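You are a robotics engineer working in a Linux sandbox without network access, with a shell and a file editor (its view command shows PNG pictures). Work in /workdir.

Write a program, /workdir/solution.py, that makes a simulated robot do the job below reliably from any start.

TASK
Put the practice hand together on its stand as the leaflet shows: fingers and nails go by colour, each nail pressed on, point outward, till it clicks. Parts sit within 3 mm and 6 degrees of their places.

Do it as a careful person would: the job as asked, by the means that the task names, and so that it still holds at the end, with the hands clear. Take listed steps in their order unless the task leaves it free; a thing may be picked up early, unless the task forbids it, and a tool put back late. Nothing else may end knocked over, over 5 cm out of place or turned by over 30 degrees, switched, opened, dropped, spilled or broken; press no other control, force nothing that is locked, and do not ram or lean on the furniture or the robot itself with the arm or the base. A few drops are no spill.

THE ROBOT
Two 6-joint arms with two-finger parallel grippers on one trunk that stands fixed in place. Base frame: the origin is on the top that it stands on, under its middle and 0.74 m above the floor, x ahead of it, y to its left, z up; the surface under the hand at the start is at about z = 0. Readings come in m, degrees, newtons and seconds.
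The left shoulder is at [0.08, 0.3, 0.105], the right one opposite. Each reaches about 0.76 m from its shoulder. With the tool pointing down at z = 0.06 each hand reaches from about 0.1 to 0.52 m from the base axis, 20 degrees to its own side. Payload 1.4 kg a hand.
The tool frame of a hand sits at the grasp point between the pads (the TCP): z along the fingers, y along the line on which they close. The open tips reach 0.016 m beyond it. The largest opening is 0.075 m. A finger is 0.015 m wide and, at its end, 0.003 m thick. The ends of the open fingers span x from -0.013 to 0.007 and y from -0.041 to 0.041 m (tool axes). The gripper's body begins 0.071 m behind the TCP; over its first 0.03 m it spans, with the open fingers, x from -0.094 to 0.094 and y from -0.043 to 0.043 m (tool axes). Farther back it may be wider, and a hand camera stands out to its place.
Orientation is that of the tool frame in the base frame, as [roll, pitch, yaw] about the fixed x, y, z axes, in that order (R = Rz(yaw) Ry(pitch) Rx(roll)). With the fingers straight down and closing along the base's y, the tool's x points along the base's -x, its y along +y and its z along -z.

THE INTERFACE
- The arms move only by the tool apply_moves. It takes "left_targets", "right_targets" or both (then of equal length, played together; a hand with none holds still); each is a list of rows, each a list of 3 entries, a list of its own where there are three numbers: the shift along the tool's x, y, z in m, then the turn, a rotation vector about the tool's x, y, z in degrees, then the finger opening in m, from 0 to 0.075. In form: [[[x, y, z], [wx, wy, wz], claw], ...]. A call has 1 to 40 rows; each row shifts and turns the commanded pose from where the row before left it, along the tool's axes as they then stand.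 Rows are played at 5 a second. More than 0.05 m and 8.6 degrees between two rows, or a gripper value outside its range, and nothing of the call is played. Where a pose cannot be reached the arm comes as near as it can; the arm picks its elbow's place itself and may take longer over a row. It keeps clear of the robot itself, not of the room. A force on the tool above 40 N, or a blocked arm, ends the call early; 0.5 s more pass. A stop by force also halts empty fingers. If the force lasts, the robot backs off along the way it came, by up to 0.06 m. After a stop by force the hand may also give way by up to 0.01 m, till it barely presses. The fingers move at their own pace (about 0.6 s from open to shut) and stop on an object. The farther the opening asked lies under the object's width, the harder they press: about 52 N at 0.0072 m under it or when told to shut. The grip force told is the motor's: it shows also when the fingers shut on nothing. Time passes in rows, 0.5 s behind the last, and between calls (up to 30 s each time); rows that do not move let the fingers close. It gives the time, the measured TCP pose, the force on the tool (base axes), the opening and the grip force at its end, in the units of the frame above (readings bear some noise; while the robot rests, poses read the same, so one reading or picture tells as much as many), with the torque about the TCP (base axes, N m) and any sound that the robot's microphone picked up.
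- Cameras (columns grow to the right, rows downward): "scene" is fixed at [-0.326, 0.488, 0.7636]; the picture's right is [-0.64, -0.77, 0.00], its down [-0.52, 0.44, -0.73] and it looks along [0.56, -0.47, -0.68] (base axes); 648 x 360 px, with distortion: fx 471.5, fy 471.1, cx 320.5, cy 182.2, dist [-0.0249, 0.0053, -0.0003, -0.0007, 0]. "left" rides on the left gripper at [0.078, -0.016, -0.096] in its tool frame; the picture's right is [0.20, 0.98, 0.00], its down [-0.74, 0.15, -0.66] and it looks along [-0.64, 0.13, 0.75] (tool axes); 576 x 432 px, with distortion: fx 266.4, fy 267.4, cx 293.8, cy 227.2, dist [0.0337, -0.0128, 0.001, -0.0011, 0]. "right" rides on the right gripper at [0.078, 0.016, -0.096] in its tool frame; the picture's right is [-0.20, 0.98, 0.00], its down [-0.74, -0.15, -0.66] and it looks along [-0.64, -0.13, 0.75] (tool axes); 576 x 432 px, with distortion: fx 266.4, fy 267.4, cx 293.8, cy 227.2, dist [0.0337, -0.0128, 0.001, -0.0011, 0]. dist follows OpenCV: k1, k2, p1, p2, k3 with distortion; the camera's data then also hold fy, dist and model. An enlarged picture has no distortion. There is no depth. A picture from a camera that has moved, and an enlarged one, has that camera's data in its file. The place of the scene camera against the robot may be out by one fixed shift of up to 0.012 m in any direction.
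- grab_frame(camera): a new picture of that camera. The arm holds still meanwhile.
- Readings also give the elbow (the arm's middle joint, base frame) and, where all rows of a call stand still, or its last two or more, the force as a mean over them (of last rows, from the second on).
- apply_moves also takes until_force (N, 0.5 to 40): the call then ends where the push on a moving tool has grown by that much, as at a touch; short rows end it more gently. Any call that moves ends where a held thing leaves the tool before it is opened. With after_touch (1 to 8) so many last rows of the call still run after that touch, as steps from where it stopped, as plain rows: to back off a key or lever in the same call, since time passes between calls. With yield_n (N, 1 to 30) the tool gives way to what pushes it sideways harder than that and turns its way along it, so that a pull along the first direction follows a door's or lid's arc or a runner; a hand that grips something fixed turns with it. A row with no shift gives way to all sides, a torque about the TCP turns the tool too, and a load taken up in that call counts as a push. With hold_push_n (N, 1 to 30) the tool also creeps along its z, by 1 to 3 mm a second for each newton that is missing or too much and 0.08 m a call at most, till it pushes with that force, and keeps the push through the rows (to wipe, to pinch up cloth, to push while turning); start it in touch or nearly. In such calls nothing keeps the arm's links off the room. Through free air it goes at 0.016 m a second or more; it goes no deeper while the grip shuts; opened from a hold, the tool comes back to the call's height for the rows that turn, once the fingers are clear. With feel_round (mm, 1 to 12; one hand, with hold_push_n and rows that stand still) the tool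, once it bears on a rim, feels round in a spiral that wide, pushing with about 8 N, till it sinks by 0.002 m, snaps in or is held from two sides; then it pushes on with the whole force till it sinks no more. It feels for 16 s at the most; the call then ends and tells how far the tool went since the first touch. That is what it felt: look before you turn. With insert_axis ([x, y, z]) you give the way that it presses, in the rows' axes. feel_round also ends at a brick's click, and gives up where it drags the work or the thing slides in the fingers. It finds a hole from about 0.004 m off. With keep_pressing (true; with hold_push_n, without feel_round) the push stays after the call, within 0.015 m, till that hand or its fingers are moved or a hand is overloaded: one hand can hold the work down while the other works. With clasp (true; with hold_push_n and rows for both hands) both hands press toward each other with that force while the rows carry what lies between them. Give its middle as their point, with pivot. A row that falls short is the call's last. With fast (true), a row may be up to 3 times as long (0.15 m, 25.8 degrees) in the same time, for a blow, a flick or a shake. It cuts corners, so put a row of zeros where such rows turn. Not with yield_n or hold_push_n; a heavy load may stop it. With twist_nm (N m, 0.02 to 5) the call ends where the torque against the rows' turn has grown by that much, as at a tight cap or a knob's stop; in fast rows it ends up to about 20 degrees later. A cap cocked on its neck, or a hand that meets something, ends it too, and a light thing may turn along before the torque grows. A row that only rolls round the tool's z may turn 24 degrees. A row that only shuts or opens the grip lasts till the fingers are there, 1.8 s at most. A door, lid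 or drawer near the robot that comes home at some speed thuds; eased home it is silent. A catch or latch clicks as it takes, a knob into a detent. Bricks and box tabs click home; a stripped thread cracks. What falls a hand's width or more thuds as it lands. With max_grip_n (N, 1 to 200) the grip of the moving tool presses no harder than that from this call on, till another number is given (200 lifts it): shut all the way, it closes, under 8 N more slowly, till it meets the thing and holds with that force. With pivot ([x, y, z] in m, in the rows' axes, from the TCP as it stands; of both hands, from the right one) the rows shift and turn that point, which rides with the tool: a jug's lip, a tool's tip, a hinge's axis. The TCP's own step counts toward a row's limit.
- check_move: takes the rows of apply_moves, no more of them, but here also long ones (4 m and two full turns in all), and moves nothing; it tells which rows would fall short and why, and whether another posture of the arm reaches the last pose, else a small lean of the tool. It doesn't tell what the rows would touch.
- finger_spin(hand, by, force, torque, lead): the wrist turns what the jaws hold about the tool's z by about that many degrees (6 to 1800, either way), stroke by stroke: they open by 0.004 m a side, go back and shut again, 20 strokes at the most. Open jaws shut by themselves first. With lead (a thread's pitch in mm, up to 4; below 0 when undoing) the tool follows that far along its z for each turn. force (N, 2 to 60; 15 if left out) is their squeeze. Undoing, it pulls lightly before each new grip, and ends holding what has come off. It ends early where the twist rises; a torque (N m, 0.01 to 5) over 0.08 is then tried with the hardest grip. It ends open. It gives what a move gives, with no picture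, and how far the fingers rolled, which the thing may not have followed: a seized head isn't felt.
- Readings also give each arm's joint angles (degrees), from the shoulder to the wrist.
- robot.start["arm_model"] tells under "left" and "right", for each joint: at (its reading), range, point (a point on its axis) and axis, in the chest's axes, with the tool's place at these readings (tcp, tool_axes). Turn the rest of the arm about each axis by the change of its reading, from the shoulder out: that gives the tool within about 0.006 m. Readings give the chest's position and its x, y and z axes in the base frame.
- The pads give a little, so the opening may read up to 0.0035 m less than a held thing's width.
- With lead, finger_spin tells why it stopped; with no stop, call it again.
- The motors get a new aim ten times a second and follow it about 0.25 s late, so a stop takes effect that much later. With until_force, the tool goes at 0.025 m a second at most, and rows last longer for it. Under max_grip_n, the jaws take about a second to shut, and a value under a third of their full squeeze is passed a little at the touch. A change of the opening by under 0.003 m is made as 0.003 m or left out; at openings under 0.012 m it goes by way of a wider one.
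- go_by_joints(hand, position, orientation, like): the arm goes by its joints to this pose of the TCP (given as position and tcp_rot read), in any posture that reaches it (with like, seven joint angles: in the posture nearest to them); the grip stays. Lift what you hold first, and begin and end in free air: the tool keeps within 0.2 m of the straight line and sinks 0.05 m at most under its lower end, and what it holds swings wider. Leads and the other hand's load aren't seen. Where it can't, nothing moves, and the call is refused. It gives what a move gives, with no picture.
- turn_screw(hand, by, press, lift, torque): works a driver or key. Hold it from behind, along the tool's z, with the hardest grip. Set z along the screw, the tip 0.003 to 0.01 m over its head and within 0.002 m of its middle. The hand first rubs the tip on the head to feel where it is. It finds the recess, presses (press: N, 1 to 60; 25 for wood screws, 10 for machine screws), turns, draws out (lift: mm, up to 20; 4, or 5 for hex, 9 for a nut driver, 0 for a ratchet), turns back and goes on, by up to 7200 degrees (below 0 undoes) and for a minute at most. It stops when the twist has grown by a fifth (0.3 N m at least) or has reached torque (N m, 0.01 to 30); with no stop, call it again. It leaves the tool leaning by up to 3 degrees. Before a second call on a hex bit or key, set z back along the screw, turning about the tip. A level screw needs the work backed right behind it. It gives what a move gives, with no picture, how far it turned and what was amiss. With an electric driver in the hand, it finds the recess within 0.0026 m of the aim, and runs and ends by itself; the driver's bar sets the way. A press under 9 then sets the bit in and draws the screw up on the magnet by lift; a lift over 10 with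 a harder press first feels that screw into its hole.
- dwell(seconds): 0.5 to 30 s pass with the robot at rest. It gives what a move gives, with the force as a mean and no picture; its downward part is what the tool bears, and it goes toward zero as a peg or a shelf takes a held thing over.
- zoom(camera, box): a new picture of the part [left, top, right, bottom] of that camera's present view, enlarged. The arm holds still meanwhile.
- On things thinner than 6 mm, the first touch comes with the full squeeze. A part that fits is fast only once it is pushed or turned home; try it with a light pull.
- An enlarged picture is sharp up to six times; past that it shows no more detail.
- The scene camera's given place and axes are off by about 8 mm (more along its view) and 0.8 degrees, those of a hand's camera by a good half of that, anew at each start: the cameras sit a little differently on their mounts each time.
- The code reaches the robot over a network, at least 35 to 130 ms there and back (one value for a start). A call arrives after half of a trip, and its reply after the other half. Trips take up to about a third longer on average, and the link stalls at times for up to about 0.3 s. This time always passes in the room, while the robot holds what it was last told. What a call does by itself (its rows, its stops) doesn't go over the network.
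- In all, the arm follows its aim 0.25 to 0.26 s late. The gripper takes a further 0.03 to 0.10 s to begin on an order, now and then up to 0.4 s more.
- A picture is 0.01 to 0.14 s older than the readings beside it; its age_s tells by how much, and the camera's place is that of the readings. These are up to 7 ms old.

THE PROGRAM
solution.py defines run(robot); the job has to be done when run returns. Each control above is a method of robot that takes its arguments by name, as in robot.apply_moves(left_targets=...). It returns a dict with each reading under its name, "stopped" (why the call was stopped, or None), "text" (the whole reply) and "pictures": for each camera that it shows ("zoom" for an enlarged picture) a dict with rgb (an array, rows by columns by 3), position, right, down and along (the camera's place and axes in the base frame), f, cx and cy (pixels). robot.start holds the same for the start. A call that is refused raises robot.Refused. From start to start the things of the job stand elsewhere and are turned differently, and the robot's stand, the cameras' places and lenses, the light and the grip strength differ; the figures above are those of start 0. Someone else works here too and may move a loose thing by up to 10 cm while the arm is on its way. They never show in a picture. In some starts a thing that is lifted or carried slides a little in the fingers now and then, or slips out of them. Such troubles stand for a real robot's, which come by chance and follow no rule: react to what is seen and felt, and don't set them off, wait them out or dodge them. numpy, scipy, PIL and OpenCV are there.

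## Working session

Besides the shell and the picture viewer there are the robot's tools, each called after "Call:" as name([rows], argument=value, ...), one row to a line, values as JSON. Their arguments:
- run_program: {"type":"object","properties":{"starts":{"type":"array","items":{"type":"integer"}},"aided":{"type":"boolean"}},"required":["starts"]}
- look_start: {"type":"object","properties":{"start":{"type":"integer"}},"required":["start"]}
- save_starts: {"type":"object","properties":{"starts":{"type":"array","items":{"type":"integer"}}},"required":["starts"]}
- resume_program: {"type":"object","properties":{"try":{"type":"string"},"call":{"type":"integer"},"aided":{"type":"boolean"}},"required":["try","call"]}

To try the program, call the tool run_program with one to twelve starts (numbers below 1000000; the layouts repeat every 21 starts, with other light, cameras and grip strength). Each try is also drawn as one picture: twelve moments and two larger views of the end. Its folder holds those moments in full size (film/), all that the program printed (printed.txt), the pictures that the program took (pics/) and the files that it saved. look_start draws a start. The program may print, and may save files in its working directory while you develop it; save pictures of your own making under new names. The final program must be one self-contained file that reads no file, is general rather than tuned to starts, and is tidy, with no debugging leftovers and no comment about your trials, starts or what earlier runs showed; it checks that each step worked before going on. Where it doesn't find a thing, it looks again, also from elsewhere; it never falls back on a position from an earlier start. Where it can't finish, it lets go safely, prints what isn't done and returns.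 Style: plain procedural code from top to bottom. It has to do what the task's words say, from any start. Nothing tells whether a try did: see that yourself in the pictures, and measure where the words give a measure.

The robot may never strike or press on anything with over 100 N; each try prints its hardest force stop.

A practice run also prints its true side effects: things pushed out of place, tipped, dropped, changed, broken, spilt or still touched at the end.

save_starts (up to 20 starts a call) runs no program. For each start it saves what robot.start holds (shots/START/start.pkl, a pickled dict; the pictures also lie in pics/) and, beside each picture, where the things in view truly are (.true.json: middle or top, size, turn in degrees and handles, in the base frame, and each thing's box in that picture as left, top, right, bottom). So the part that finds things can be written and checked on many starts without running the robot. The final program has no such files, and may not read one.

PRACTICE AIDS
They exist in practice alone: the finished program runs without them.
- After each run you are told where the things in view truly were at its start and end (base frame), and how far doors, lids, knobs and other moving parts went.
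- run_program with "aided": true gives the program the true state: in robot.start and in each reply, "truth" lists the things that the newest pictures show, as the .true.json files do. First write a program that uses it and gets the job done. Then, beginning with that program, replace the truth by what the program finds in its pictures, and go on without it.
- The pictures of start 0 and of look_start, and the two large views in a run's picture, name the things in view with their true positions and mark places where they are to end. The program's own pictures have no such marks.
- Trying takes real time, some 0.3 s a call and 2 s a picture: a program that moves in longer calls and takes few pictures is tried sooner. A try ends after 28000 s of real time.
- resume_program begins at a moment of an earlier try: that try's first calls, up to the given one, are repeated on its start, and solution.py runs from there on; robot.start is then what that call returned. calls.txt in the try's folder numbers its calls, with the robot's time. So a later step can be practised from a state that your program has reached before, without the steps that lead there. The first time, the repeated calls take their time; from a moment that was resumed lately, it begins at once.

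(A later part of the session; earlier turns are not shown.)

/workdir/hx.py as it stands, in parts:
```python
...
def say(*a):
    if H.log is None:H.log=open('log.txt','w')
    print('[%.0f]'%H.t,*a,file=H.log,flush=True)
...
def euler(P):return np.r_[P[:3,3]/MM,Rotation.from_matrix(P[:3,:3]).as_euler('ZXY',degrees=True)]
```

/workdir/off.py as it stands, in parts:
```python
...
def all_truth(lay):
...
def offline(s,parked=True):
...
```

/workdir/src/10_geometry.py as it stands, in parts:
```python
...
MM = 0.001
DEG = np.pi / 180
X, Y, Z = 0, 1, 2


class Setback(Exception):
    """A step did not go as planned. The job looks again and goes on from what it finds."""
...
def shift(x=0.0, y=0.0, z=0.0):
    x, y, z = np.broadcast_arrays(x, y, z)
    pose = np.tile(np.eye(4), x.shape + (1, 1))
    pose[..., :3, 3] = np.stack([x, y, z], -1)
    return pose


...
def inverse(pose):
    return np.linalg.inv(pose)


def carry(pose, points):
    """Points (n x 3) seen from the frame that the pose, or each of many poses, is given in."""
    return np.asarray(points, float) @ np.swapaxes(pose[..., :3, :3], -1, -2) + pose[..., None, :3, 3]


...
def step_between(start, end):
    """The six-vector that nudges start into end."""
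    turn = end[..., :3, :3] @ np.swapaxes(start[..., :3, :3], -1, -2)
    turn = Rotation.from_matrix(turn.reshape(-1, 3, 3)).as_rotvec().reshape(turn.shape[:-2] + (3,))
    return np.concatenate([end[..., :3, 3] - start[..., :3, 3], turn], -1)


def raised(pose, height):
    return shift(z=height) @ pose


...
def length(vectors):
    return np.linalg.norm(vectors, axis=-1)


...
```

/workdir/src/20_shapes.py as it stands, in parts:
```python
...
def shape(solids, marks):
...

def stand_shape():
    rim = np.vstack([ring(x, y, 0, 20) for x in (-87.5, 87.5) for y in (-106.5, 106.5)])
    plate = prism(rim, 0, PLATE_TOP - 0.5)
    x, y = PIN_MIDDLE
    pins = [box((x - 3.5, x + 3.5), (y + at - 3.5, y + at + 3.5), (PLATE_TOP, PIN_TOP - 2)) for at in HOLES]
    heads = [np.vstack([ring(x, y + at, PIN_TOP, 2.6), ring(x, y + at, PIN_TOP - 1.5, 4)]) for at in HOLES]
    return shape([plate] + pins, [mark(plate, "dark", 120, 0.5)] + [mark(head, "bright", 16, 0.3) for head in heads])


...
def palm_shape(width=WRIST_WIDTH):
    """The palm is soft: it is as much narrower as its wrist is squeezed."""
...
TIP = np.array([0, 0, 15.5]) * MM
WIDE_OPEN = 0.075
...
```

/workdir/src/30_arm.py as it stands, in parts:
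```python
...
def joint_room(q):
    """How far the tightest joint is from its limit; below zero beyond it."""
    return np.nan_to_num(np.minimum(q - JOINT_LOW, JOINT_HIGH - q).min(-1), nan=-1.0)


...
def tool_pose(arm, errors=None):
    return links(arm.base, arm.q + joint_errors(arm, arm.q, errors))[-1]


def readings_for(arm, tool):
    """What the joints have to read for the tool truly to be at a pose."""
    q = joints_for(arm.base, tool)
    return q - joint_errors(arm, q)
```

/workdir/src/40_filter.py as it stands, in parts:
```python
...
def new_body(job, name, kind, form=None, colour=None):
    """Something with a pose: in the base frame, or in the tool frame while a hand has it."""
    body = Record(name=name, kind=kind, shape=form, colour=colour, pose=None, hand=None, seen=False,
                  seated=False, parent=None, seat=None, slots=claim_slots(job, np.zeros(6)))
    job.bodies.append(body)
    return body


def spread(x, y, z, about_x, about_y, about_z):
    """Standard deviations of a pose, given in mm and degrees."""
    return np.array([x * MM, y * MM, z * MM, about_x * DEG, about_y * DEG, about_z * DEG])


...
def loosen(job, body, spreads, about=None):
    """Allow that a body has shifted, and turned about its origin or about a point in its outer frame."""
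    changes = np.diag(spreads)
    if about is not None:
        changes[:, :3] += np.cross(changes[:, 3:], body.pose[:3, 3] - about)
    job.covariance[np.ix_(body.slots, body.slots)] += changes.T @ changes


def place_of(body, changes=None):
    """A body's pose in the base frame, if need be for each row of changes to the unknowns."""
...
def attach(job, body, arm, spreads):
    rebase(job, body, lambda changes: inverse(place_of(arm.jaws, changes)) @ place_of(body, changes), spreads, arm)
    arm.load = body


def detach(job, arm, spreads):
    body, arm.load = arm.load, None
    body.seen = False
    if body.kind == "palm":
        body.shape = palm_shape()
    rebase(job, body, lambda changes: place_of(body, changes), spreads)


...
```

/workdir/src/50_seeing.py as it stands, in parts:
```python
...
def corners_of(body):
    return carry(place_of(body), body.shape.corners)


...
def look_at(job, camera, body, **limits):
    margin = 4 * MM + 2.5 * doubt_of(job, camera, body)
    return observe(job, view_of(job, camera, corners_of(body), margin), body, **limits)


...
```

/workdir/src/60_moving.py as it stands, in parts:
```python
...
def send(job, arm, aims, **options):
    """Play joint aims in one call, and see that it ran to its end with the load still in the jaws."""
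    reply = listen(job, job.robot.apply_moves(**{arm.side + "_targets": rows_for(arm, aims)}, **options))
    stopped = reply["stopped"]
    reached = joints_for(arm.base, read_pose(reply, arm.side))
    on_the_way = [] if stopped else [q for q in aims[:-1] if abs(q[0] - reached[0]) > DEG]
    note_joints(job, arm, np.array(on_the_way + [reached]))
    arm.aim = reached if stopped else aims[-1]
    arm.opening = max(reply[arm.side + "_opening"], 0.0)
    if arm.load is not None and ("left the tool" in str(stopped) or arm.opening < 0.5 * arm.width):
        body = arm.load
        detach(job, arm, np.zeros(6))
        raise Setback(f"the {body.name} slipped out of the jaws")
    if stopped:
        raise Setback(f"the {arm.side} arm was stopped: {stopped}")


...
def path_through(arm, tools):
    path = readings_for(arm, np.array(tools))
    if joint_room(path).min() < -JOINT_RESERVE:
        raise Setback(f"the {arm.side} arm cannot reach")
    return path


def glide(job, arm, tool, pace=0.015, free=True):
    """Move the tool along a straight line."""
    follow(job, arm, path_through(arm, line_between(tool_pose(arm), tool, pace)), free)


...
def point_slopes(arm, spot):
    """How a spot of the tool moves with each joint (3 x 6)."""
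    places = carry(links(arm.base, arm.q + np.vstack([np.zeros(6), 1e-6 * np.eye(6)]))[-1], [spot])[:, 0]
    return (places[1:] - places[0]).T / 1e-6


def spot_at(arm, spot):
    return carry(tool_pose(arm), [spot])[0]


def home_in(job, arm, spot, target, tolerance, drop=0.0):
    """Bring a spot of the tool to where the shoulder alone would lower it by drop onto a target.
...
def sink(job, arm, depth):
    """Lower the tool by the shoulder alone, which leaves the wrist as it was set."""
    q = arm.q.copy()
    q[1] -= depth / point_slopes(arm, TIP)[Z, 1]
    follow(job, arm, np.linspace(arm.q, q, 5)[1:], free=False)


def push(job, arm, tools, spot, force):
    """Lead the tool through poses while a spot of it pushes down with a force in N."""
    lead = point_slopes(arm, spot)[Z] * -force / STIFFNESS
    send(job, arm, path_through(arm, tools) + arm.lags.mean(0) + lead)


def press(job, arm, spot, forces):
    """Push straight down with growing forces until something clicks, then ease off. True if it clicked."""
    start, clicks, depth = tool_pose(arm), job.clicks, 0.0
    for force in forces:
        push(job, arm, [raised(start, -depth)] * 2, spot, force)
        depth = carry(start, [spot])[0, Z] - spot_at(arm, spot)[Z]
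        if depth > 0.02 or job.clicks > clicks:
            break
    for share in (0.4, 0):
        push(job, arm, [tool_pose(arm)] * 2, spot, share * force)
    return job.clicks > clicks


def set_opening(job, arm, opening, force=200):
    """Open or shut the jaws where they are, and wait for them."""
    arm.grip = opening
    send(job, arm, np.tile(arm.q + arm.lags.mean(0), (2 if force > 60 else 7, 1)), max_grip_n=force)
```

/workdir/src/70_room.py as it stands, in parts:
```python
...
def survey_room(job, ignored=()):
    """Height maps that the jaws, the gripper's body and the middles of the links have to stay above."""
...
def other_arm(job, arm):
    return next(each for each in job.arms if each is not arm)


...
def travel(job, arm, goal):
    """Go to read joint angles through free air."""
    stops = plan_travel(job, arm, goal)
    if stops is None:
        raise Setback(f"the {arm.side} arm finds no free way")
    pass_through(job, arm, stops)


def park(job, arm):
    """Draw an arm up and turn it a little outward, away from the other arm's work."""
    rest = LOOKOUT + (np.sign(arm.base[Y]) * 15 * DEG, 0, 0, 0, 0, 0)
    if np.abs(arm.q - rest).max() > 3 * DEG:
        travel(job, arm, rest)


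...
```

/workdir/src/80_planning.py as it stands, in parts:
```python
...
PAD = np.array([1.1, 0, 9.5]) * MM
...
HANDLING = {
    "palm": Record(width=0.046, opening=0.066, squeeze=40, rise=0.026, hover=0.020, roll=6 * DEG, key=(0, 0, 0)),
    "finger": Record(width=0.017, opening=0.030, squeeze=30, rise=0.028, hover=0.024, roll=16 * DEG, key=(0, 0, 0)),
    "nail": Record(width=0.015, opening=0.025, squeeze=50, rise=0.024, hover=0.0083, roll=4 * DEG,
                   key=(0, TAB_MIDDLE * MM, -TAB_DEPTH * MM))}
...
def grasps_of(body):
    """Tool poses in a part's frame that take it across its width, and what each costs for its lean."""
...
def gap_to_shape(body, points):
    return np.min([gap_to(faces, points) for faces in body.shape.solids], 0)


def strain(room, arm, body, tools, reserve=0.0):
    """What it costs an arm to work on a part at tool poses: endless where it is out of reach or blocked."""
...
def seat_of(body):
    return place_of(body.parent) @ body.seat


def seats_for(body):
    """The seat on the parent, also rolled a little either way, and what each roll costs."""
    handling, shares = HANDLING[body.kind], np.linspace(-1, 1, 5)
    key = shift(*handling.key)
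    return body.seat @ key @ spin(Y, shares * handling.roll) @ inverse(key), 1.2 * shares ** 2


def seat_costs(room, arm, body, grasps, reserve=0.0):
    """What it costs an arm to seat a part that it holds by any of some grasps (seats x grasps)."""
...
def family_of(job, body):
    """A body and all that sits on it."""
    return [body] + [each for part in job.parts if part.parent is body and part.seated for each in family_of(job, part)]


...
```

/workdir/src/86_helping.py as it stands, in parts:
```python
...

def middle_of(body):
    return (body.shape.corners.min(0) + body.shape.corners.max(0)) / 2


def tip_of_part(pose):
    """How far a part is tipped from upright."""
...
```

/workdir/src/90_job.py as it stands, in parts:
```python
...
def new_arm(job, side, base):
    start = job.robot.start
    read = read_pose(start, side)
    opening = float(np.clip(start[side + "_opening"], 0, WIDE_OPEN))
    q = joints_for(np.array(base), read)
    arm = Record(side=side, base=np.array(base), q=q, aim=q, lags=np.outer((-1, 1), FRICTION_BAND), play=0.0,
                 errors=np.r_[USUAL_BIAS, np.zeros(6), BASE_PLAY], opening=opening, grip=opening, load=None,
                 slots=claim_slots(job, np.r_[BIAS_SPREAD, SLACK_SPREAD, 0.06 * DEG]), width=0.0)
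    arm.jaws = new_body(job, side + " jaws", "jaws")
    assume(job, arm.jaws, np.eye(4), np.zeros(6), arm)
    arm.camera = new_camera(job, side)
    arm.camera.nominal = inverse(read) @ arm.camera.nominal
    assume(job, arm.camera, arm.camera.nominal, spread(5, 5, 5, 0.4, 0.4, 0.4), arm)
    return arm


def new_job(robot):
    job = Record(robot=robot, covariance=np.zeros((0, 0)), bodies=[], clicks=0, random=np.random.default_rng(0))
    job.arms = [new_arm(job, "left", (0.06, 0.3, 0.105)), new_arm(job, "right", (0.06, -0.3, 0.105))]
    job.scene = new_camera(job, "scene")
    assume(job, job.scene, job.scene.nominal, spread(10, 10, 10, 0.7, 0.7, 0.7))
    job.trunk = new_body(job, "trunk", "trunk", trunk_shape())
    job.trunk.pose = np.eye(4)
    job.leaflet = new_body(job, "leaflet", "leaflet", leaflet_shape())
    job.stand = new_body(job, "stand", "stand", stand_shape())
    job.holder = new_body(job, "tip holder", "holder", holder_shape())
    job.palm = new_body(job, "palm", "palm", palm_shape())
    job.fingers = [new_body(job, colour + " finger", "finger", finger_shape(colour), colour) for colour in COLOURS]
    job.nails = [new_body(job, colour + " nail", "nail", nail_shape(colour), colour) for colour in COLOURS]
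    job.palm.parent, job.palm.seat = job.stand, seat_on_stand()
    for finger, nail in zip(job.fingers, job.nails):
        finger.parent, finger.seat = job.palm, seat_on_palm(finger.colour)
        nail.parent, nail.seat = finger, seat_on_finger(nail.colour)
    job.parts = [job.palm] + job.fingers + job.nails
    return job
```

View /workdir/v/a.png

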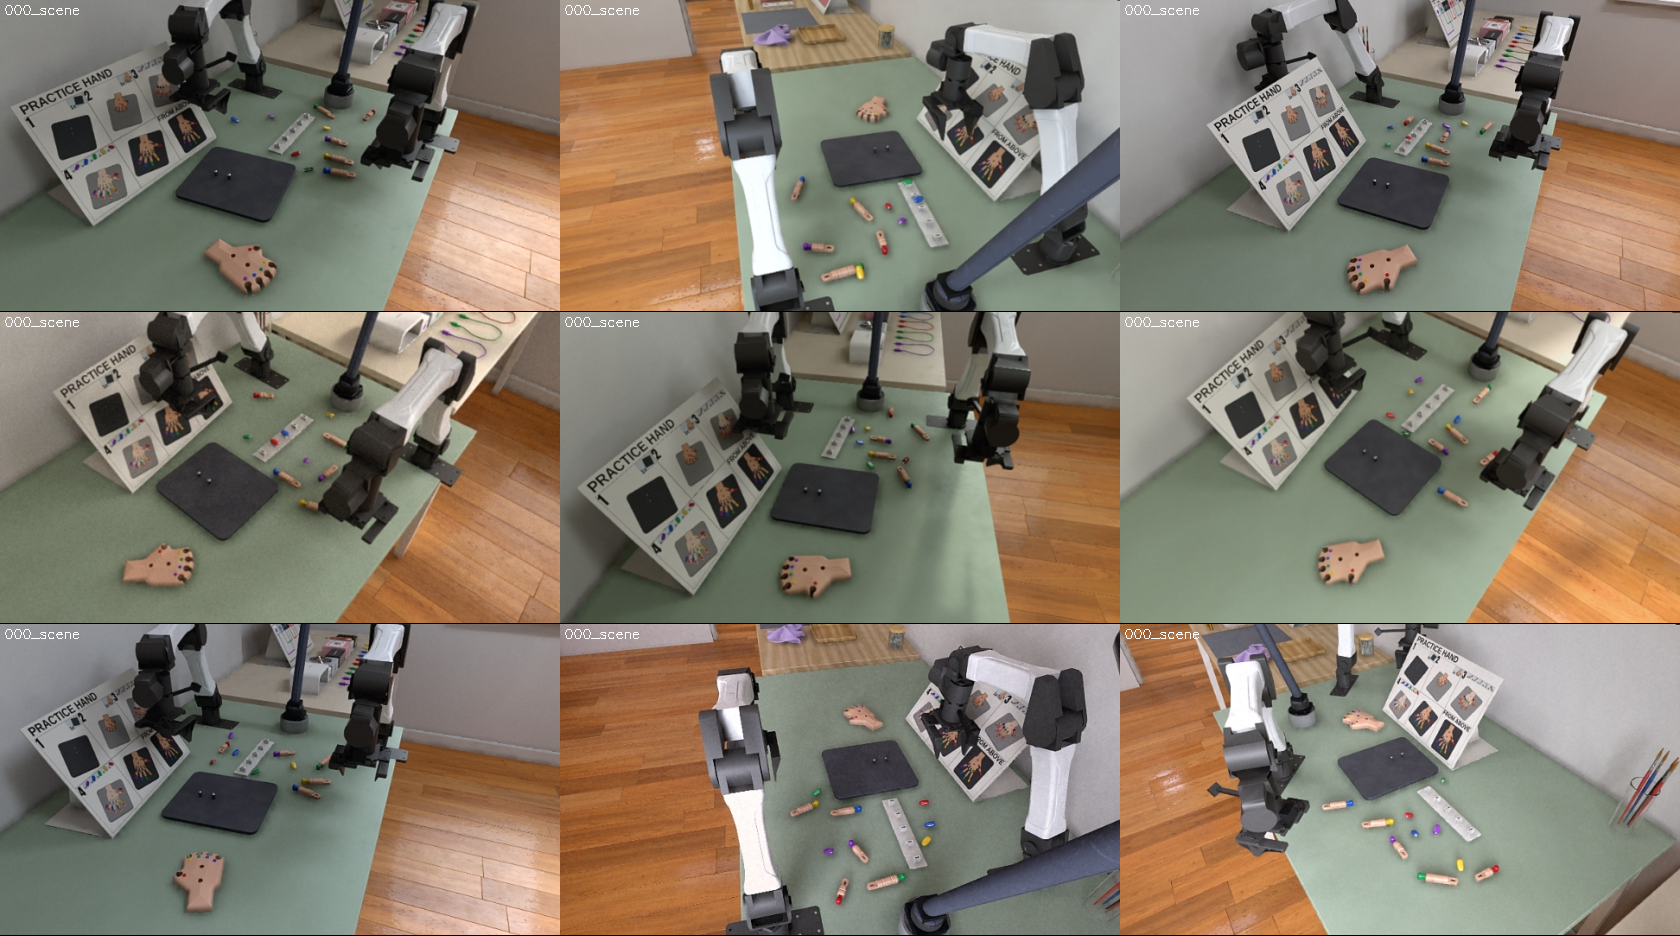

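```bash
cd /workdir && ls runs/023_start19 runs/024_start19 | head -20; grep -v '^\[[0-9]*\] fit' runs/024_start19/log.txt | cut -c1-170 | head -70
```

```text
runs/023_start19:
calls.txt
ck256.pkl
f065.jpg
f065.pkl
f066.jpg
f067.jpg
f068.jpg
f069.jpg
f070.jpg
f071.jpg
f072.jpg
f073.jpg
f074.jpg
f075.jpg
f076.jpg
f076.pkl
film
film.png
log.txt
[264] above [ 0.07  0.16  4.17 -0.25  0.18  0.08]
[266] down [-0.18  0.07 -1.03  0.03  0.83  0.19] F [-0.3, -0.1, 1.8] open 5.9 grip 0 T [294.  90.  26.] yaw 149 tilt 4
[267] 4 [ 1.07  0.91 -1.93  0.1   0.55  0.16] F [0.9, -0.7, 4.4] open 5.9 grip 0 T [294.  90.  26.] yaw 150 tilt 1 T [306. 111.  20.] yaw 149 tilt 0
[267] ["left joints allow a turn about the tool's z of: [220.0, -20.0]"] ['stopped', 'text', 't', "left joints allow a turn about the tool's z of", 'truth', 'pictures']
[268] 8 [ 1.67  1.4  -2.63  0.21  0.36  0.07] F [0.1, 0.4, 6.7] open 5.9 grip 0 T [294.  90.  26.] yaw 149 tilt 2 T [306. 111.  20.] yaw 149 tilt 0
[268] ["left joints allow a turn about the tool's z of: [220.0, -20.0]"] ['stopped', 'text', 't', "left joints allow a turn about the tool's z of", 'truth', 'pictures']
[269] 12 [ 1.74  1.31 -3.23  0.21  0.36  0.12] F [0.3, -0.4, 10.5] open 6.0 grip 1 T [295.  90.  26.] yaw 149 tilt 2 T [306. 111.  20.] yaw 149 tilt 0
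[269] ["left joints allow a turn about the tool's z of: [220.0, -20.0]"] ['stopped', 'text', 't', "left joints allow a turn about the tool's z of", 'truth', 'pictures']
[270] 16 [ 1.84  1.59 -4.65  0.35  0.4   0.11] F [-0.4, -0.4, 13.3] open 6.2 grip 1 T [295.  90.  24.] yaw 149 tilt 2 T [306. 111.  20.] yaw 149 tilt 0
[270] ["left joints allow a turn about the tool's z of: [220.0, -20.0]"] ['stopped', 'text', 't', "left joints allow a turn about the tool's z of", 'truth', 'pictures']
[271] TEXT heard: snap
[271] 20 [ 1.74  1.61 -7.75  0.35  0.4   0.24] F [-0.2, -1.4, 17.1] open 6.0 grip 0 T [295.  90.  22.] yaw 149 tilt 1 T [307. 111.  20.] yaw 150 tilt 1
[271] ["left joints allow a turn about the tool's z of: [220.0, -20.0]", 'heard: snap'] ['stopped', 'text', 't', "left joints allow a turn about the tool's z of", 'heard'
[272] 24 [ 1.94  1.82 -8.05  0.43  0.34  0.25] F [-0.7, -1.1, 20.9] open 6.0 grip 1 T [295.  90.  22.] yaw 149 tilt 1 T [307. 111.  20.] yaw 150 tilt 1
[272] ["left joints allow a turn about the tool's z of: [220.0, -20.0]"] ['stopped', 'text', 't', "left joints allow a turn about the tool's z of", 'truth', 'pictures']
[274] 28 [ 1.47  2.49 -9.9   0.73  0.63  0.11] F [-0.9, -1.1, 24.2] open 6.0 grip 1 T [295.  90.  21.] yaw 149 tilt 1 T [307. 111.  20.] yaw 150 tilt 1
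[274] ["left joints allow a turn about the tool's z of: [220.0, -20.0]"] ['stopped', 'text', 't', "left joints allow a turn about the tool's z of", 'truth', 'pictures']
[275] 32 [  0.13   3.61 -12.72   1.07   0.99   0.23] F [-0.8, -0.3, 26.5] open 6.0 grip 1 T [295.  90.  21.] yaw 149 tilt 1 T [307. 111.  20.] yaw 150 tilt 1
[275] ["left joints allow a turn about the tool's z of: [220.0, -20.0]"] ['stopped', 'text', 't', "left joints allow a turn about the tool's z of", 'truth', 'pictures']
[276] 36 [  0.23   3.91 -13.12   1.16   0.94   0.14] F [0.2, -0.2, 29.5] open 6.0 grip 1 T [295.  90.  21.] yaw 149 tilt 2 T [307. 111.  20.] yaw 150 tilt 1
[276] ["left joints allow a turn about the tool's z of: [220.0, -20.0]"] ['stopped', 'text', 't', "left joints allow a turn about the tool's z of", 'truth', 'pictures']
```

```bash
cd /workdir && grep -v '^\[[0-9]*\] fit' runs/023_start19/log.txt | cut -c1-190 | head -60; echo; grep -v '^\[[0-9]*\] fit' runs/022_start19/log.txt | cut -c1-190 | tail -42
```

```text
[248] settle [-0.96  1.46  8.44  0.34  0.24  0.34] [0.23 0.   0.   0.07 0.   0.  ] [1.23 0.   0.   0.31 0.   0.  ] [ 0.05 -0.4   0.26 -0.02 -0.   -0.02]
[248] settle [-0.41  0.35  7.86  0.25  0.05  0.65] [ 0.02  0.    0.   -0.06  0.    0.  ] [0.13 0.   0.   0.28 0.   0.  ] [ 0.29 -0.05 -0.08  0.2   0.08  0.16]
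[249] settle [-0.71  0.47  8.06  0.25  0.05  0.76] [ 0.04  0.    0.   -0.01  0.    0.  ] [0.24 0.   0.   0.03 0.   0.  ] [ 0.12 -0.03  0.09 -0.32 -0.01  0.12]
[250] down [-0.29  0.48  5.8   0.25 -0.44  0.98] F [-0.4, 0.4, 1.3] open 13.9 grip 50 T [294.  90.  29.] yaw 148 tilt 3
[252] 4 [ 0.06 -0.08  4.9   0.06 -0.53  1.07] F [-1.3, 1.4, 1.4] open 13.9 grip 50 T [294.  90.  28.] yaw 148 tilt 3 T [307. 111.  20.] yaw 148 tilt 0
[253] 8 [-0.69 -0.67  3.37 -0.24 -0.63  1.14] F [0.6, -0.7, 6.2] open 13.9 grip 50 T [294.  90.  27.] yaw 148 tilt 3 T [307. 111.  20.] yaw 148 tilt 0
[254] 12 [-0.63 -0.99  2.17 -0.33 -0.63  1.23] F [0.2, -0.3, 8.5] open 13.9 grip 51 T [294.  90.  26.] yaw 148 tilt 3 T [307. 111.  20.] yaw 148 tilt 0
[255] 16 [-0.52 -1.31  1.8  -0.43 -0.53  1.32] F [-0.5, -0.2, 15.3] open 13.9 grip 50 T [294.  90.  26.] yaw 148 tilt 3 T [307. 111.  20.] yaw 148 tilt 0
[256] 8 [-0.48 -0.72  2.39 -0.23 -0.53  1.25] F [0.2, 0.4, 7.4] open 13.9 grip 50 T [294.  90.  26.] yaw 148 tilt 3 T [307. 111.  20.] yaw 148 tilt 1
[257] 0 [-0.51  0.74  3.18 -0.02 -0.52  1.63] F [-0.3, 1.7, 2.4] open 13.9 grip 50 T [294.  90.  26.] yaw 148 tilt 3 T [307. 111.  20.] yaw 148 tilt 1
[260] put [-0.45  1.48  5.26 -2.18  0.25  1.31] T [294.  90.  26.] yaw 149 tilt 4 T [306. 111.  20.] yaw 149 tilt 0
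[261] CHECKPOINT 256
[266] above [ 0.9  -0.28  4.17 -0.11 -0.14  0.13]
[268] down [ 0.26 -0.13 -0.98  0.39  0.84  0.05] F [-1.1, 0.4, 1.1] open 5.9 grip 0 T [294.  90.  26.] yaw 149 tilt 2
[269] snap 66
[269] 4 [ 1.46  1.11 -1.54  0.57  0.66  0.05] F [0.6, -0.1, 2.5] open 5.9 grip 0 T [294.  90.  26.] yaw 149 tilt 2 T [306. 111.  20.] yaw 149 tilt 0
[270] snap 67
[270] 8 [ 2.18  1.35 -2.31  0.71  0.52  0.06] F [-0.6, -0.1, 6.8] open 5.9 grip 0 T [294.  90.  26.] yaw 149 tilt 1 T [306. 111.  20.] yaw 149 tilt 0
[271] snap 68
[271] 12 [ 2.51  1.31 -3.25  0.73  0.44  0.1 ] F [0.3, -1.5, 10.8] open 5.9 grip 1 T [294.  90.  25.] yaw 149 tilt 2 T [306. 111.  20.] yaw 149 tilt 0
[273] snap 69
[273] 16 [ 2.35  1.61 -4.8   0.94  0.67  0.07] F [-0.7, 0.1, 13.6] open 6.0 grip 0 T [295.  90.  24.] yaw 149 tilt 2 T [307. 111.  20.] yaw 149 tilt 0
[274] TEXT heard: snap
[274] snap 70
[274] 20 [ 2.66  1.81 -7.6   1.11  0.67  0.3 ] F [0.6, -1.2, 16.6] open 6.0 grip 0 T [295.  90.  22.] yaw 149 tilt 1 T [307. 111.  20.] yaw 149 tilt 1
[275] snap 71
[275] 24 [ 2.73  1.99 -8.    1.18  0.66  0.32] F [-0.2, -0.4, 19.9] open 6.0 grip 0 T [295.  90.  22.] yaw 149 tilt 1 T [307. 111.  20.] yaw 149 tilt 1
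[276] snap 72
[276] 28 [ 2.15  2.69 -9.15  1.47  0.94  0.3 ] F [0.2, -1.3, 22.9] open 6.0 grip 0 T [295.  90.  22.] yaw 149 tilt 2 T [307. 111.  20.] yaw 150 tilt 1
[278] snap 73
[278] 32 [  1.28   3.54 -10.61   1.71   1.09   0.21] F [0.8, -0.6, 25.6] open 6.0 grip 1 T [295.  90.  21.] yaw 149 tilt 2 T [307. 111.  20.] yaw 150 tilt 1
[279] snap 74
[279] 15 [ 2.73  1.63 -7.36  1.18  0.76  0.24] F [-0.1, -0.5, 12.4] open 6.0 grip 1 T [295.  90.  22.] yaw 149 tilt 1 T [307. 111.  20.] yaw 150 tilt 1
[280] snap 75
[280] 0 [ 1.78 -0.96 -4.34  0.8   0.99  0.25] F [-1.4, 0.7, -0.4] open 5.9 grip 0 T [295.  90.  22.] yaw 149 tilt 0 T [307. 111.  20.] yaw 150 tilt 0
[282] put [-1.17  0.89  1.89  0.38 -0.86  1.64] T [295.  90.  22.] yaw 149 tilt 0 T [307. 111.  20.] yaw 150 tilt 0

[248] settle [-0.96  1.46  8.44  0.34  0.24  0.34] [0.23 0.   0.   0.07 0.   0.  ] [1.23 0.   0.   0.31 0.   0.  ] [ 0.05 -0.4   0.26 -0.02 -0.   -0.02]
[248] settle [-0.41  0.35  7.86  0.25  0.05  0.65] [ 0.02  0.    0.   -0.06  0.    0.  ] [0.13 0.   0.   0.28 0.   0.  ] [ 0.29 -0.05 -0.08  0.2   0.08  0.16]
[249] settle [-0.71  0.47  8.06  0.25  0.05  0.76] [ 0.04  0.    0.   -0.01  0.    0.  ] [0.24 0.   0.   0.03 0.   0.  ] [ 0.12 -0.03  0.09 -0.32 -0.01  0.12]
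[250] down [-0.29  0.48  5.8   0.25 -0.44  0.98] F [-0.4, 0.4, 1.3] open 13.9 grip 50 T [294.  90.  29.] yaw 148 tilt 3
[252] snap 65
[252] 2 [-0.3   0.07  5.63  0.11 -0.38  1.04] F [-1.0, 0.4, 0.2] open 13.9 grip 50 T [294.  90.  29.] yaw 148 tilt 3 T [307. 111.  20.] yaw 148 tilt 0
[253] snap 66
[253] 4 [-0.49 -0.25  5.48 -0.01 -0.34  1.07] F [-0.2, -0.2, 1.0] open 13.9 grip 50 T [294.  90.  29.] yaw 148 tilt 3 T [307. 111.  20.] yaw 148 tilt 0
[254] snap 67
[254] 6 [-0.56 -0.54  4.38 -0.08 -0.36  1.03] F [-0.2, -0.3, 4.2] open 13.9 grip 50 T [294.  90.  28.] yaw 148 tilt 3 T [307. 111.  20.] yaw 148 tilt 0
[255] snap 68
[255] 9 [-0.47 -0.88  2.84 -0.18 -0.38  1.17] F [-0.8, 1.2, 6.6] open 13.9 grip 50 T [294.  90.  27.] yaw 148 tilt 3 T [307. 111.  20.] yaw 148 tilt 0
[256] snap 69
[256] 12 [-0.52 -0.76  2.48 -0.36 -0.36  1.22] F [-0.1, 1.0, 9.6] open 13.9 grip 50 T [294.  90.  26.] yaw 148 tilt 3 T [307. 111.  20.] yaw 148 tilt 0
[258] snap 70
[258] 15 [-0.6  -0.65  1.77 -0.61 -0.51  1.42] F [-0.8, 0.7, 11.4] open 13.9 grip 50 T [294.  90.  26.] yaw 148 tilt 4 T [307. 111.  20.] yaw 148 tilt 0
[259] snap 71
[259] 18 [-0.68 -0.85  1.34 -0.64 -0.64  1.34] F [-0.3, 0.8, 14.2] open 13.9 grip 50 T [294.  90.  26.] yaw 148 tilt 4 T [307. 111.  20.] yaw 148 tilt 0
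[260] snap 72
[260] 22 [-0.7  -0.84  1.11 -0.69 -0.63  1.34] F [0.8, 0.0, 18.8] open 13.9 grip 50 T [294.  90.  26.] yaw 148 tilt 4 T [307. 111.  20.] yaw 148 tilt 1
[261] snap 73
[261] 26 [-0.68 -0.98  0.74 -0.77 -0.68  1.44] F [-0.2, -0.4, 20.6] open 13.9 grip 50 T [294.  90.  25.] yaw 148 tilt 4 T [307. 111.  20.] yaw 148 tilt 1
[262] snap 74
[262] 30 [ 1.28 -0.83 -0.79 -0.82 -0.9   1.41] F [0.4, 0.0, 25.9] open 13.9 grip 50 T [294.  90.  25.] yaw 148 tilt 4 T [307. 111.  20.] yaw 148 tilt 1
[264] snap 75
[264] 15 [-0.74  0.02  1.55 -0.58 -0.59  1.53] F [-0.4, 1.7, 10.4] open 14.0 grip 50 T [294.  90.  26.] yaw 148 tilt 4 T [307. 111.  20.] yaw 148 tilt 2
[265] snap 76
[265] 5 [-0.46  0.86  2.91 -0.32 -0.61  1.67] F [0.0, 0.3, 3.2] open 14.0 grip 50 T [294.  90.  26.] yaw 149 tilt 4 T [307. 110.  20.] yaw 149 tilt 3
[266] snap 77
[266] 0 [-0.43  1.56  3.37 -0.15 -0.74  2.34] F [-0.3, 0.7, 0.6] open 13.9 grip 50 T [294.  90.  26.] yaw 149 tilt 4 T [306. 110.  21.] yaw 149 tilt 3
[268] put [-1.12  1.19  5.35 -1.99  0.57  1.69] T [293.  90.  26.] yaw 149 tilt 5 T [306. 111.  20.] yaw 149 tilt 0
```

```bash
cd /workdir && cp -r src src_old2 && python3 - <<'E'
import re
p='src/40_filter.py';s=open(p).read()
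s=s.replace("seated=False, parent=None, seat=None, slots","seated=False, clicked=False, parent=None, seat=None, slots")
open(p,'w').write(s)
p='src/60_moving.py';s=open(p).read()
s=s.replace("""arm.opening < 0.5 * arm.width):""","""arm.opening < arm.width / 2 - 2 * MM):""")
a=s.index("def push(");b=s.index("def set_opening")
s=s[:a]+'''def push(job, arm, tools, spot, force):
    """Lead the tool through poses while a spot of it pushes with a force in N, given in the base's axes."""
    send(job, arm, path_through(arm, tools) + arm.lags.mean(0) + force @ point_slopes(arm, spot) / STIFFNESS)


def press(job, arm, spot, forces):
    """Push straight down with growing forces until something clicks, then ease off.

    Returns whether it clicked, and how far the spot went down.
    """
    start, clicks, depth = tool_pose(arm), job.clicks, 0.0
    for force in forces:
        push(job, arm, [raised(start, -depth)] * 2, spot, -force * UP)
        depth = carry(start, [spot])[0, Z] - spot_at(arm, spot)[Z]
        if depth > 0.02 or job.clicks > clicks:
            break
    for share in (0.4, 0):
        push(job, arm, [tool_pose(arm)] * 2, spot, -share * force * UP)
    return job.clicks > clicks, depth


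'''+s[b:]
open(p,'w').write(s)
p='src/10_geometry.py';s=open(p).read()
s=s.replace("X, Y, Z = 0, 1, 2\n","X, Y, Z = 0, 1, 2\nUP = np.array([0.0, 0.0, 1.0])\n")
open(p,'w').write(s)
E
cat > src/85_handling.py <<'E'


# ---------------------------------------------------------------- handling

def reaches(arm, tool):
    return joint_room(readings_for(arm, tool)) > -JOINT_RESERVE / 2


def come_over(job, arm, body, tool):
    """Travel to above a tool pose for a part, as far back as the arm can reach."""
    park(job, other_arm(job, arm))
    low = raised(tool, HANDLING[body.kind].rise)
    stands = [each for each in (raised(low, 0.025), low @ shift(z=-0.025)) if reaches(arm, each)]
    travel(job, arm, path_through(arm, (stands + [low])[:1])[0])


def rise(job, arm, height):
    """Lift the tool straight up, or draw it back where the arm cannot reach that."""
    tool = tool_pose(arm)
    ways = [raised(tool, height), raised(tool @ shift(z=-height / 2), height / 2), tool @ shift(z=-height)]
    for way in [each for each in ways if reaches(arm, each)][:1]:
        glide(job, arm, way, 0.008)


def expect(job, arm, body):
    """Look at a thing that the next move depends on."""
    if not look_at(job, arm.camera, body):
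        body.seen = False
        raise Setback(f"the {body.name} is not where it was")


def check_load(job, arm):
    """Measure how a part lies in the jaws, where it may have slid or swung."""
    body = arm.load
    for slide in (1, 4):
        loosen(job, body, slide * spread(0.8, 0.05, 0.8, 0.6, 3, 0.3), PAD)
        if look_at(job, arm.camera, body):
            return True
    return False


def take_hold(job, arm, body, width):
    """Shut the jaws on a part that lies between them and is about so wide there."""
    set_opening(job, arm, 0.0, HANDLING[body.kind].squeeze)
    if not 0.7 * width - 2 * MM < arm.opening < width + 4 * MM:
        body.seen = False
        raise Setback(f"the jaws missed the {body.name}")
    arm.width, body.seated = arm.opening, False
    attach(job, body, arm, spread(0.8, 0.5, 0.8, 6, 3, 3))
    middle = carry(inverse(body.pose), [PAD])[0] * (0, 1, 0) + middle_of(body) * (0, 0, 1)
    body.pose = shift(y=-carry(body.pose, [middle])[0, Y]) @ body.pose
    if body.kind == "palm":
        body.shape = palm_shape(arm.opening)


def reach_down(job, arm, body, grasp, opening, short):
    """Bring the jaws by eye to a pose in a part's frame, but for the last short way down."""
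    arm.grip = opening
    come_over(job, arm, body, body.pose @ grasp)
    expect(job, arm, body)
    glide(job, arm, raised(body.pose @ grasp, HANDLING[body.kind].rise))
    look_at(job, arm.camera, body)
    glide(job, arm, raised(body.pose @ grasp, short + MM), 0.006)
    home_in(job, arm, PAD, carry(body.pose @ grasp, [PAD])[0] + short * UP, 0.5 * MM if body.kind == "nail" else MM)


def pick(job, arm, body, grasp, width):
    reach_down(job, arm, body, grasp, HANDLING[body.kind].opening, 0)
    take_hold(job, arm, body, width)
    rise(job, arm, HANDLING[body.kind].rise)
    check_load(job, arm)


def let_go(job, arm):
    """Open the jaws, rise clear of the part and see how it lies."""
    body = arm.load
    set_opening(job, arm, min(arm.width + (0.02 if body.kind == "palm" else 0.009), WIDE_OPEN))
    detach(job, arm, np.zeros(6))
    loosen(job, body, spread(1, 1, 2, 4, 4, 3), spot_at(arm, PAD))
    review(job, arm, body)


def review(job, arm, body):
    """Rise clear of a part that was worked on, and look at it."""
    rise(job, arm, HANDLING[body.kind].rise)
    set_opening(job, arm, max(arm.grip, 0.05))
    body.seen = look_at(job, arm.camera, body)


def put_down(job, arm, spot):
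    body = arm.load
    come_over(job, arm, body, spot @ inverse(body.pose))
    check_load(job, arm)
    glide(job, arm, raised(spot @ inverse(body.pose), 0.01))
    glide(job, arm, spot @ inverse(body.pose), 0.003, free=False)
    let_go(job, arm)


def aim_at_seat(job, arm, seat):
    """Bring the held part from above its parent to just over a seat on it, by eye."""
    body = arm.load
    handling = HANDLING[body.kind]

    def goal():
        return place_of(body.parent) @ seat

    glide(job, arm, raised(goal() @ inverse(body.pose), handling.rise))
    check_load(job, arm)
    look_at(job, arm.camera, body.parent)
    glide(job, arm, raised(goal() @ inverse(body.pose), handling.hover + MM), 0.006)
    for again in (True, False):
        key, drop = carry(body.pose, [handling.key])[0], 2.5 * MM
        home_in(job, arm, key, carry(raised(goal(), handling.hover - drop), [handling.key])[0], 0.25 * MM, drop)
        if again:
            look_at(job, arm.camera, body.parent)
    return key


def offset_of(body):
    """How far a part is shifted and turned from its seat, in the seat's axes."""
    key = shift(*HANDLING[body.kind].key)
    return step_between(key, inverse(seat_of(body)) @ place_of(body) @ key)


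def set_in(job, arm, seat):
    """Lower the held palm onto its pins, or the held finger into its socket."""
    body = arm.load
    key = aim_at_seat(job, arm, seat)
    sink(job, arm, 6 * MM)
    glide(job, arm, raised(place_of(body.parent) @ seat @ inverse(body.pose), -MM), 0.003, free=False)
    press(job, arm, key, (3, 6))
    loosen(job, body, spread(1, 0.1, 1, 1, 5, 1), PAD)
    look_at(job, arm.camera, body)
    if offset_of(body)[Z] > 0.01:
        raise Setback(f"the {body.name} did not go in")
    let_go(job, arm)


def press_on(job, arm, seat):
    """Press the held nail's tab into its finger's slot, trying a little to each side if it stands on the rim."""
    body = arm.load
    for across, along in ((0, 0), (0, 0), (0.7, 0), (-0.7, 0), (0, 0.8), (0, -0.8)):
        key = aim_at_seat(job, arm, shift(across * MM, along * MM) @ seat)
        sink(job, arm, 3 * MM)
        _, settled = press(job, arm, key, (3,))
        body.clicked, depth = press(job, arm, key, (6, 10, 14, 18, 22))
        if body.clicked or depth > 3 * MM:
            let_go(job, arm)
            return
        loosen(job, body.parent, spread(0.2, 0.2, 0.1, 0.3, 0.3, 0.5))
    raise Setback(f"the {body.name} did not go in")


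def press_home(job, body):
    """Push a nail that stands in its slot down with the jaws' ends until it clicks."""
    arm, grasp = best_hold(job, body)
    reach_down(job, arm, body, raised(grasp, 7 * MM), 6 * MM, 3 * MM)
    sink(job, arm, 3 * MM)
    body.clicked, _ = press(job, arm, TIP, range(4, 37, 4))
    loosen(job, body, spread(0.5, 0.5, 3, 3, 3, 1))
    loosen(job, body.parent, spread(0.2, 0.2, 0.1, 0.3, 0.3, 1))
    review(job, arm, body)


def straighten(job, body):
    """Swivel a finger in its socket until it points the way it should."""
    arm, grasp = best_hold(job, body)
    reach_down(job, arm, body, grasp, HANDLING["finger"].opening, 0)
    look_at(job, arm.camera, body.parent)
    take_hold(job, arm, body, HANDLING["finger"].width)
    check_load(job, arm)
    glide(job, arm, seat_of(body) @ inverse(body.pose), 0.003, free=False)
    home_in(job, arm, PAD, carry(seat_of(body) @ inverse(body.pose), [PAD])[0], 0.5 * MM)
    let_go(job, arm)


def deliver(job, plan, arm):
    """Seat the held part, or else put it down where a better grasp can take it."""
    body = arm.load
    grasp = inverse(body.pose)
    seating = seat_costs(plan.seat_room, arm, body, grasp[None], JOINT_RESERVE / 2)[:, 0]
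    resting = strain(plan.room, arm, body, plan.spots @ grasp, JOINT_RESERVE / 2) + np.minimum(plan.lying, 50)
    if not np.isfinite(min(seating.min(), resting.min())):
        let_go(job, arm)
    elif resting.min() < seating.min() + 2 * arm.misses:
        put_down(job, arm, plan.spots[resting.argmin()])
    else:
        seat = seats_for(body)[0][seating.argmin()]
        come_over(job, arm, body, place_of(body.parent) @ seat @ grasp)
        expect(job, arm, body.parent)
        arm.misses += 1
        (press_on if body.kind == "nail" else set_in)(job, arm, seat)
    arm.misses = 0
E
cat >> src/80_planning.py <<'E'


def best_hold(job, body):
    """The arm and the grasp that work best on a part at its seat."""
    grasps, room = grasps_of(body), survey_room(job, family_of(job, body) + [body.parent] * (body.kind == "nail"))
    costs = np.array([seat_costs(room, arm, body, grasps.tools, JOINT_RESERVE / 2)[2] + grasps.costs for arm in job.arms])
    return cheapest(job, costs, grasps.tools)


def cheapest(job, costs, grasps):
    """The arm and grasp with the least cost; after setbacks, chance has a growing say."""
    costs = costs + 0.3 * job.setbacks * job.random.uniform(size=costs.shape)
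    which, grasp = np.unravel_index(costs.argmin(), costs.shape)
    if not np.isfinite(costs[which, grasp]):
        raise Setback("neither arm can reach")
    return job.arms[which], grasps[grasp]
E
python3 - <<'E'
p='/workdir/src/90_job.py';s=open(p).read()
s=s.replace("0.06 * DEG]), width=0.0)","0.06 * DEG]), width=0.0, misses=0)").replace("clicks=0, random=np.random.default_rng(0))","clicks=0, setbacks=0,\n                 random=np.random.default_rng(0))")
open(p,'w').write(s)
p='/workdir/src/20_shapes.py';s=open(p).read()
s=s.replace('''def stand_shape():''','''def middle_of(body):
    return (body.shape.corners.min(0) + body.shape.corners.max(0)) / 2


def stand_shape():''')
open(p,'w').write(s)
E
python3 - <<'E'
from off import *
for s in range(21):
    T=all_truth(s);job=offline(s)
    P=np.vstack([corners_of(b) for b in job.parts+[job.stand]])[:,:2]
    o=[(k,np.round(v['centre'][:2],2).tolist(),round(v['size'][2],2),round(float(length(P-v['centre'][:2]).min()),2)) for k,v in T.items() if not any(w in k for w in('nail','ball','stand','holder','palm','leaflet','brush'))]
    L=job.leaflet.pose;d=gap_to_shape(job.leaflet,carry(inverse(L),np.c_[P,0*P[:,0]]+[0,0,.005])).min()
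    print(s,o,'leaflet gap %.2f'%d,euler(L)[[0,1,3]])
E
```

```text
0 [('tall glass', [0.69, -0.4], 0.15, 0.29)] leaflet gap 0.04 [628. 220. -86.]
1 [] leaflet gap 0.03 [ 580. -344.  175.]
2 [] leaflet gap 0.08 [ 446. -352. -178.]
3 [] leaflet gap 0.04 [609.   3. -89.]
4 [('tall glass', [-0.05, -0.39], 0.15, 0.33)] leaflet gap 0.05 [ 552. -259. -176.]
5 [('tall glass', [0.64, -0.45], 0.15, 0.26)] leaflet gap 0.03 [560. 117. -84.]
6 [] leaflet gap 0.03 [ 455. -334. -173.]
7 [] leaflet gap 0.03 [ 590. -332.  172.]
8 [('tall glass', [0.69, -0.4], 0.15, 0.34)] leaflet gap 0.05 [629. 271. -85.]
9 [('tall glass', [0.24, -0.45], 0.15, 0.33)] leaflet gap 0.04 [ 623.   -3. -133.]
10 [('tall glass', [0.69, -0.45], 0.15, 0.31)] leaflet gap 0.05 [654. 165. -90.]
11 [('tall glass', [0.69, -0.45], 0.15, 0.36)] leaflet gap 0.08 [656. 131. -92.]
12 [] leaflet gap 0.11 [609. -62. -85.]
13 missing tip holder
13 [('cotton bud pot', [0.06, 0.63], 0.1, 0.56)] leaflet gap 0.03 [484.  39. -46.]
14 [] leaflet gap 0.06 [ 536. -321. -170.]
15 [] leaflet gap 0.06 [ 513. -322. -176.]
16 [] leaflet gap 0.09 [ 517. -346. -174.]
17 missing tip holder
17 [('cotton bud pot', [0.06, 0.63], 0.1, 0.6)] leaflet gap 0.06 [556.  57. -44.]
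18 [] leaflet gap 0.04 [589. -52. -85.]
19 [('tall glass', [0.69, -0.45], 0.15, 0.35)] leaflet gap 0.04 [598.  39. -77.]
20 [('tall glass', [0.69, -0.55], 0.15, 0.39)] leaflet gap 0.05 [600. -39. -91.]
```

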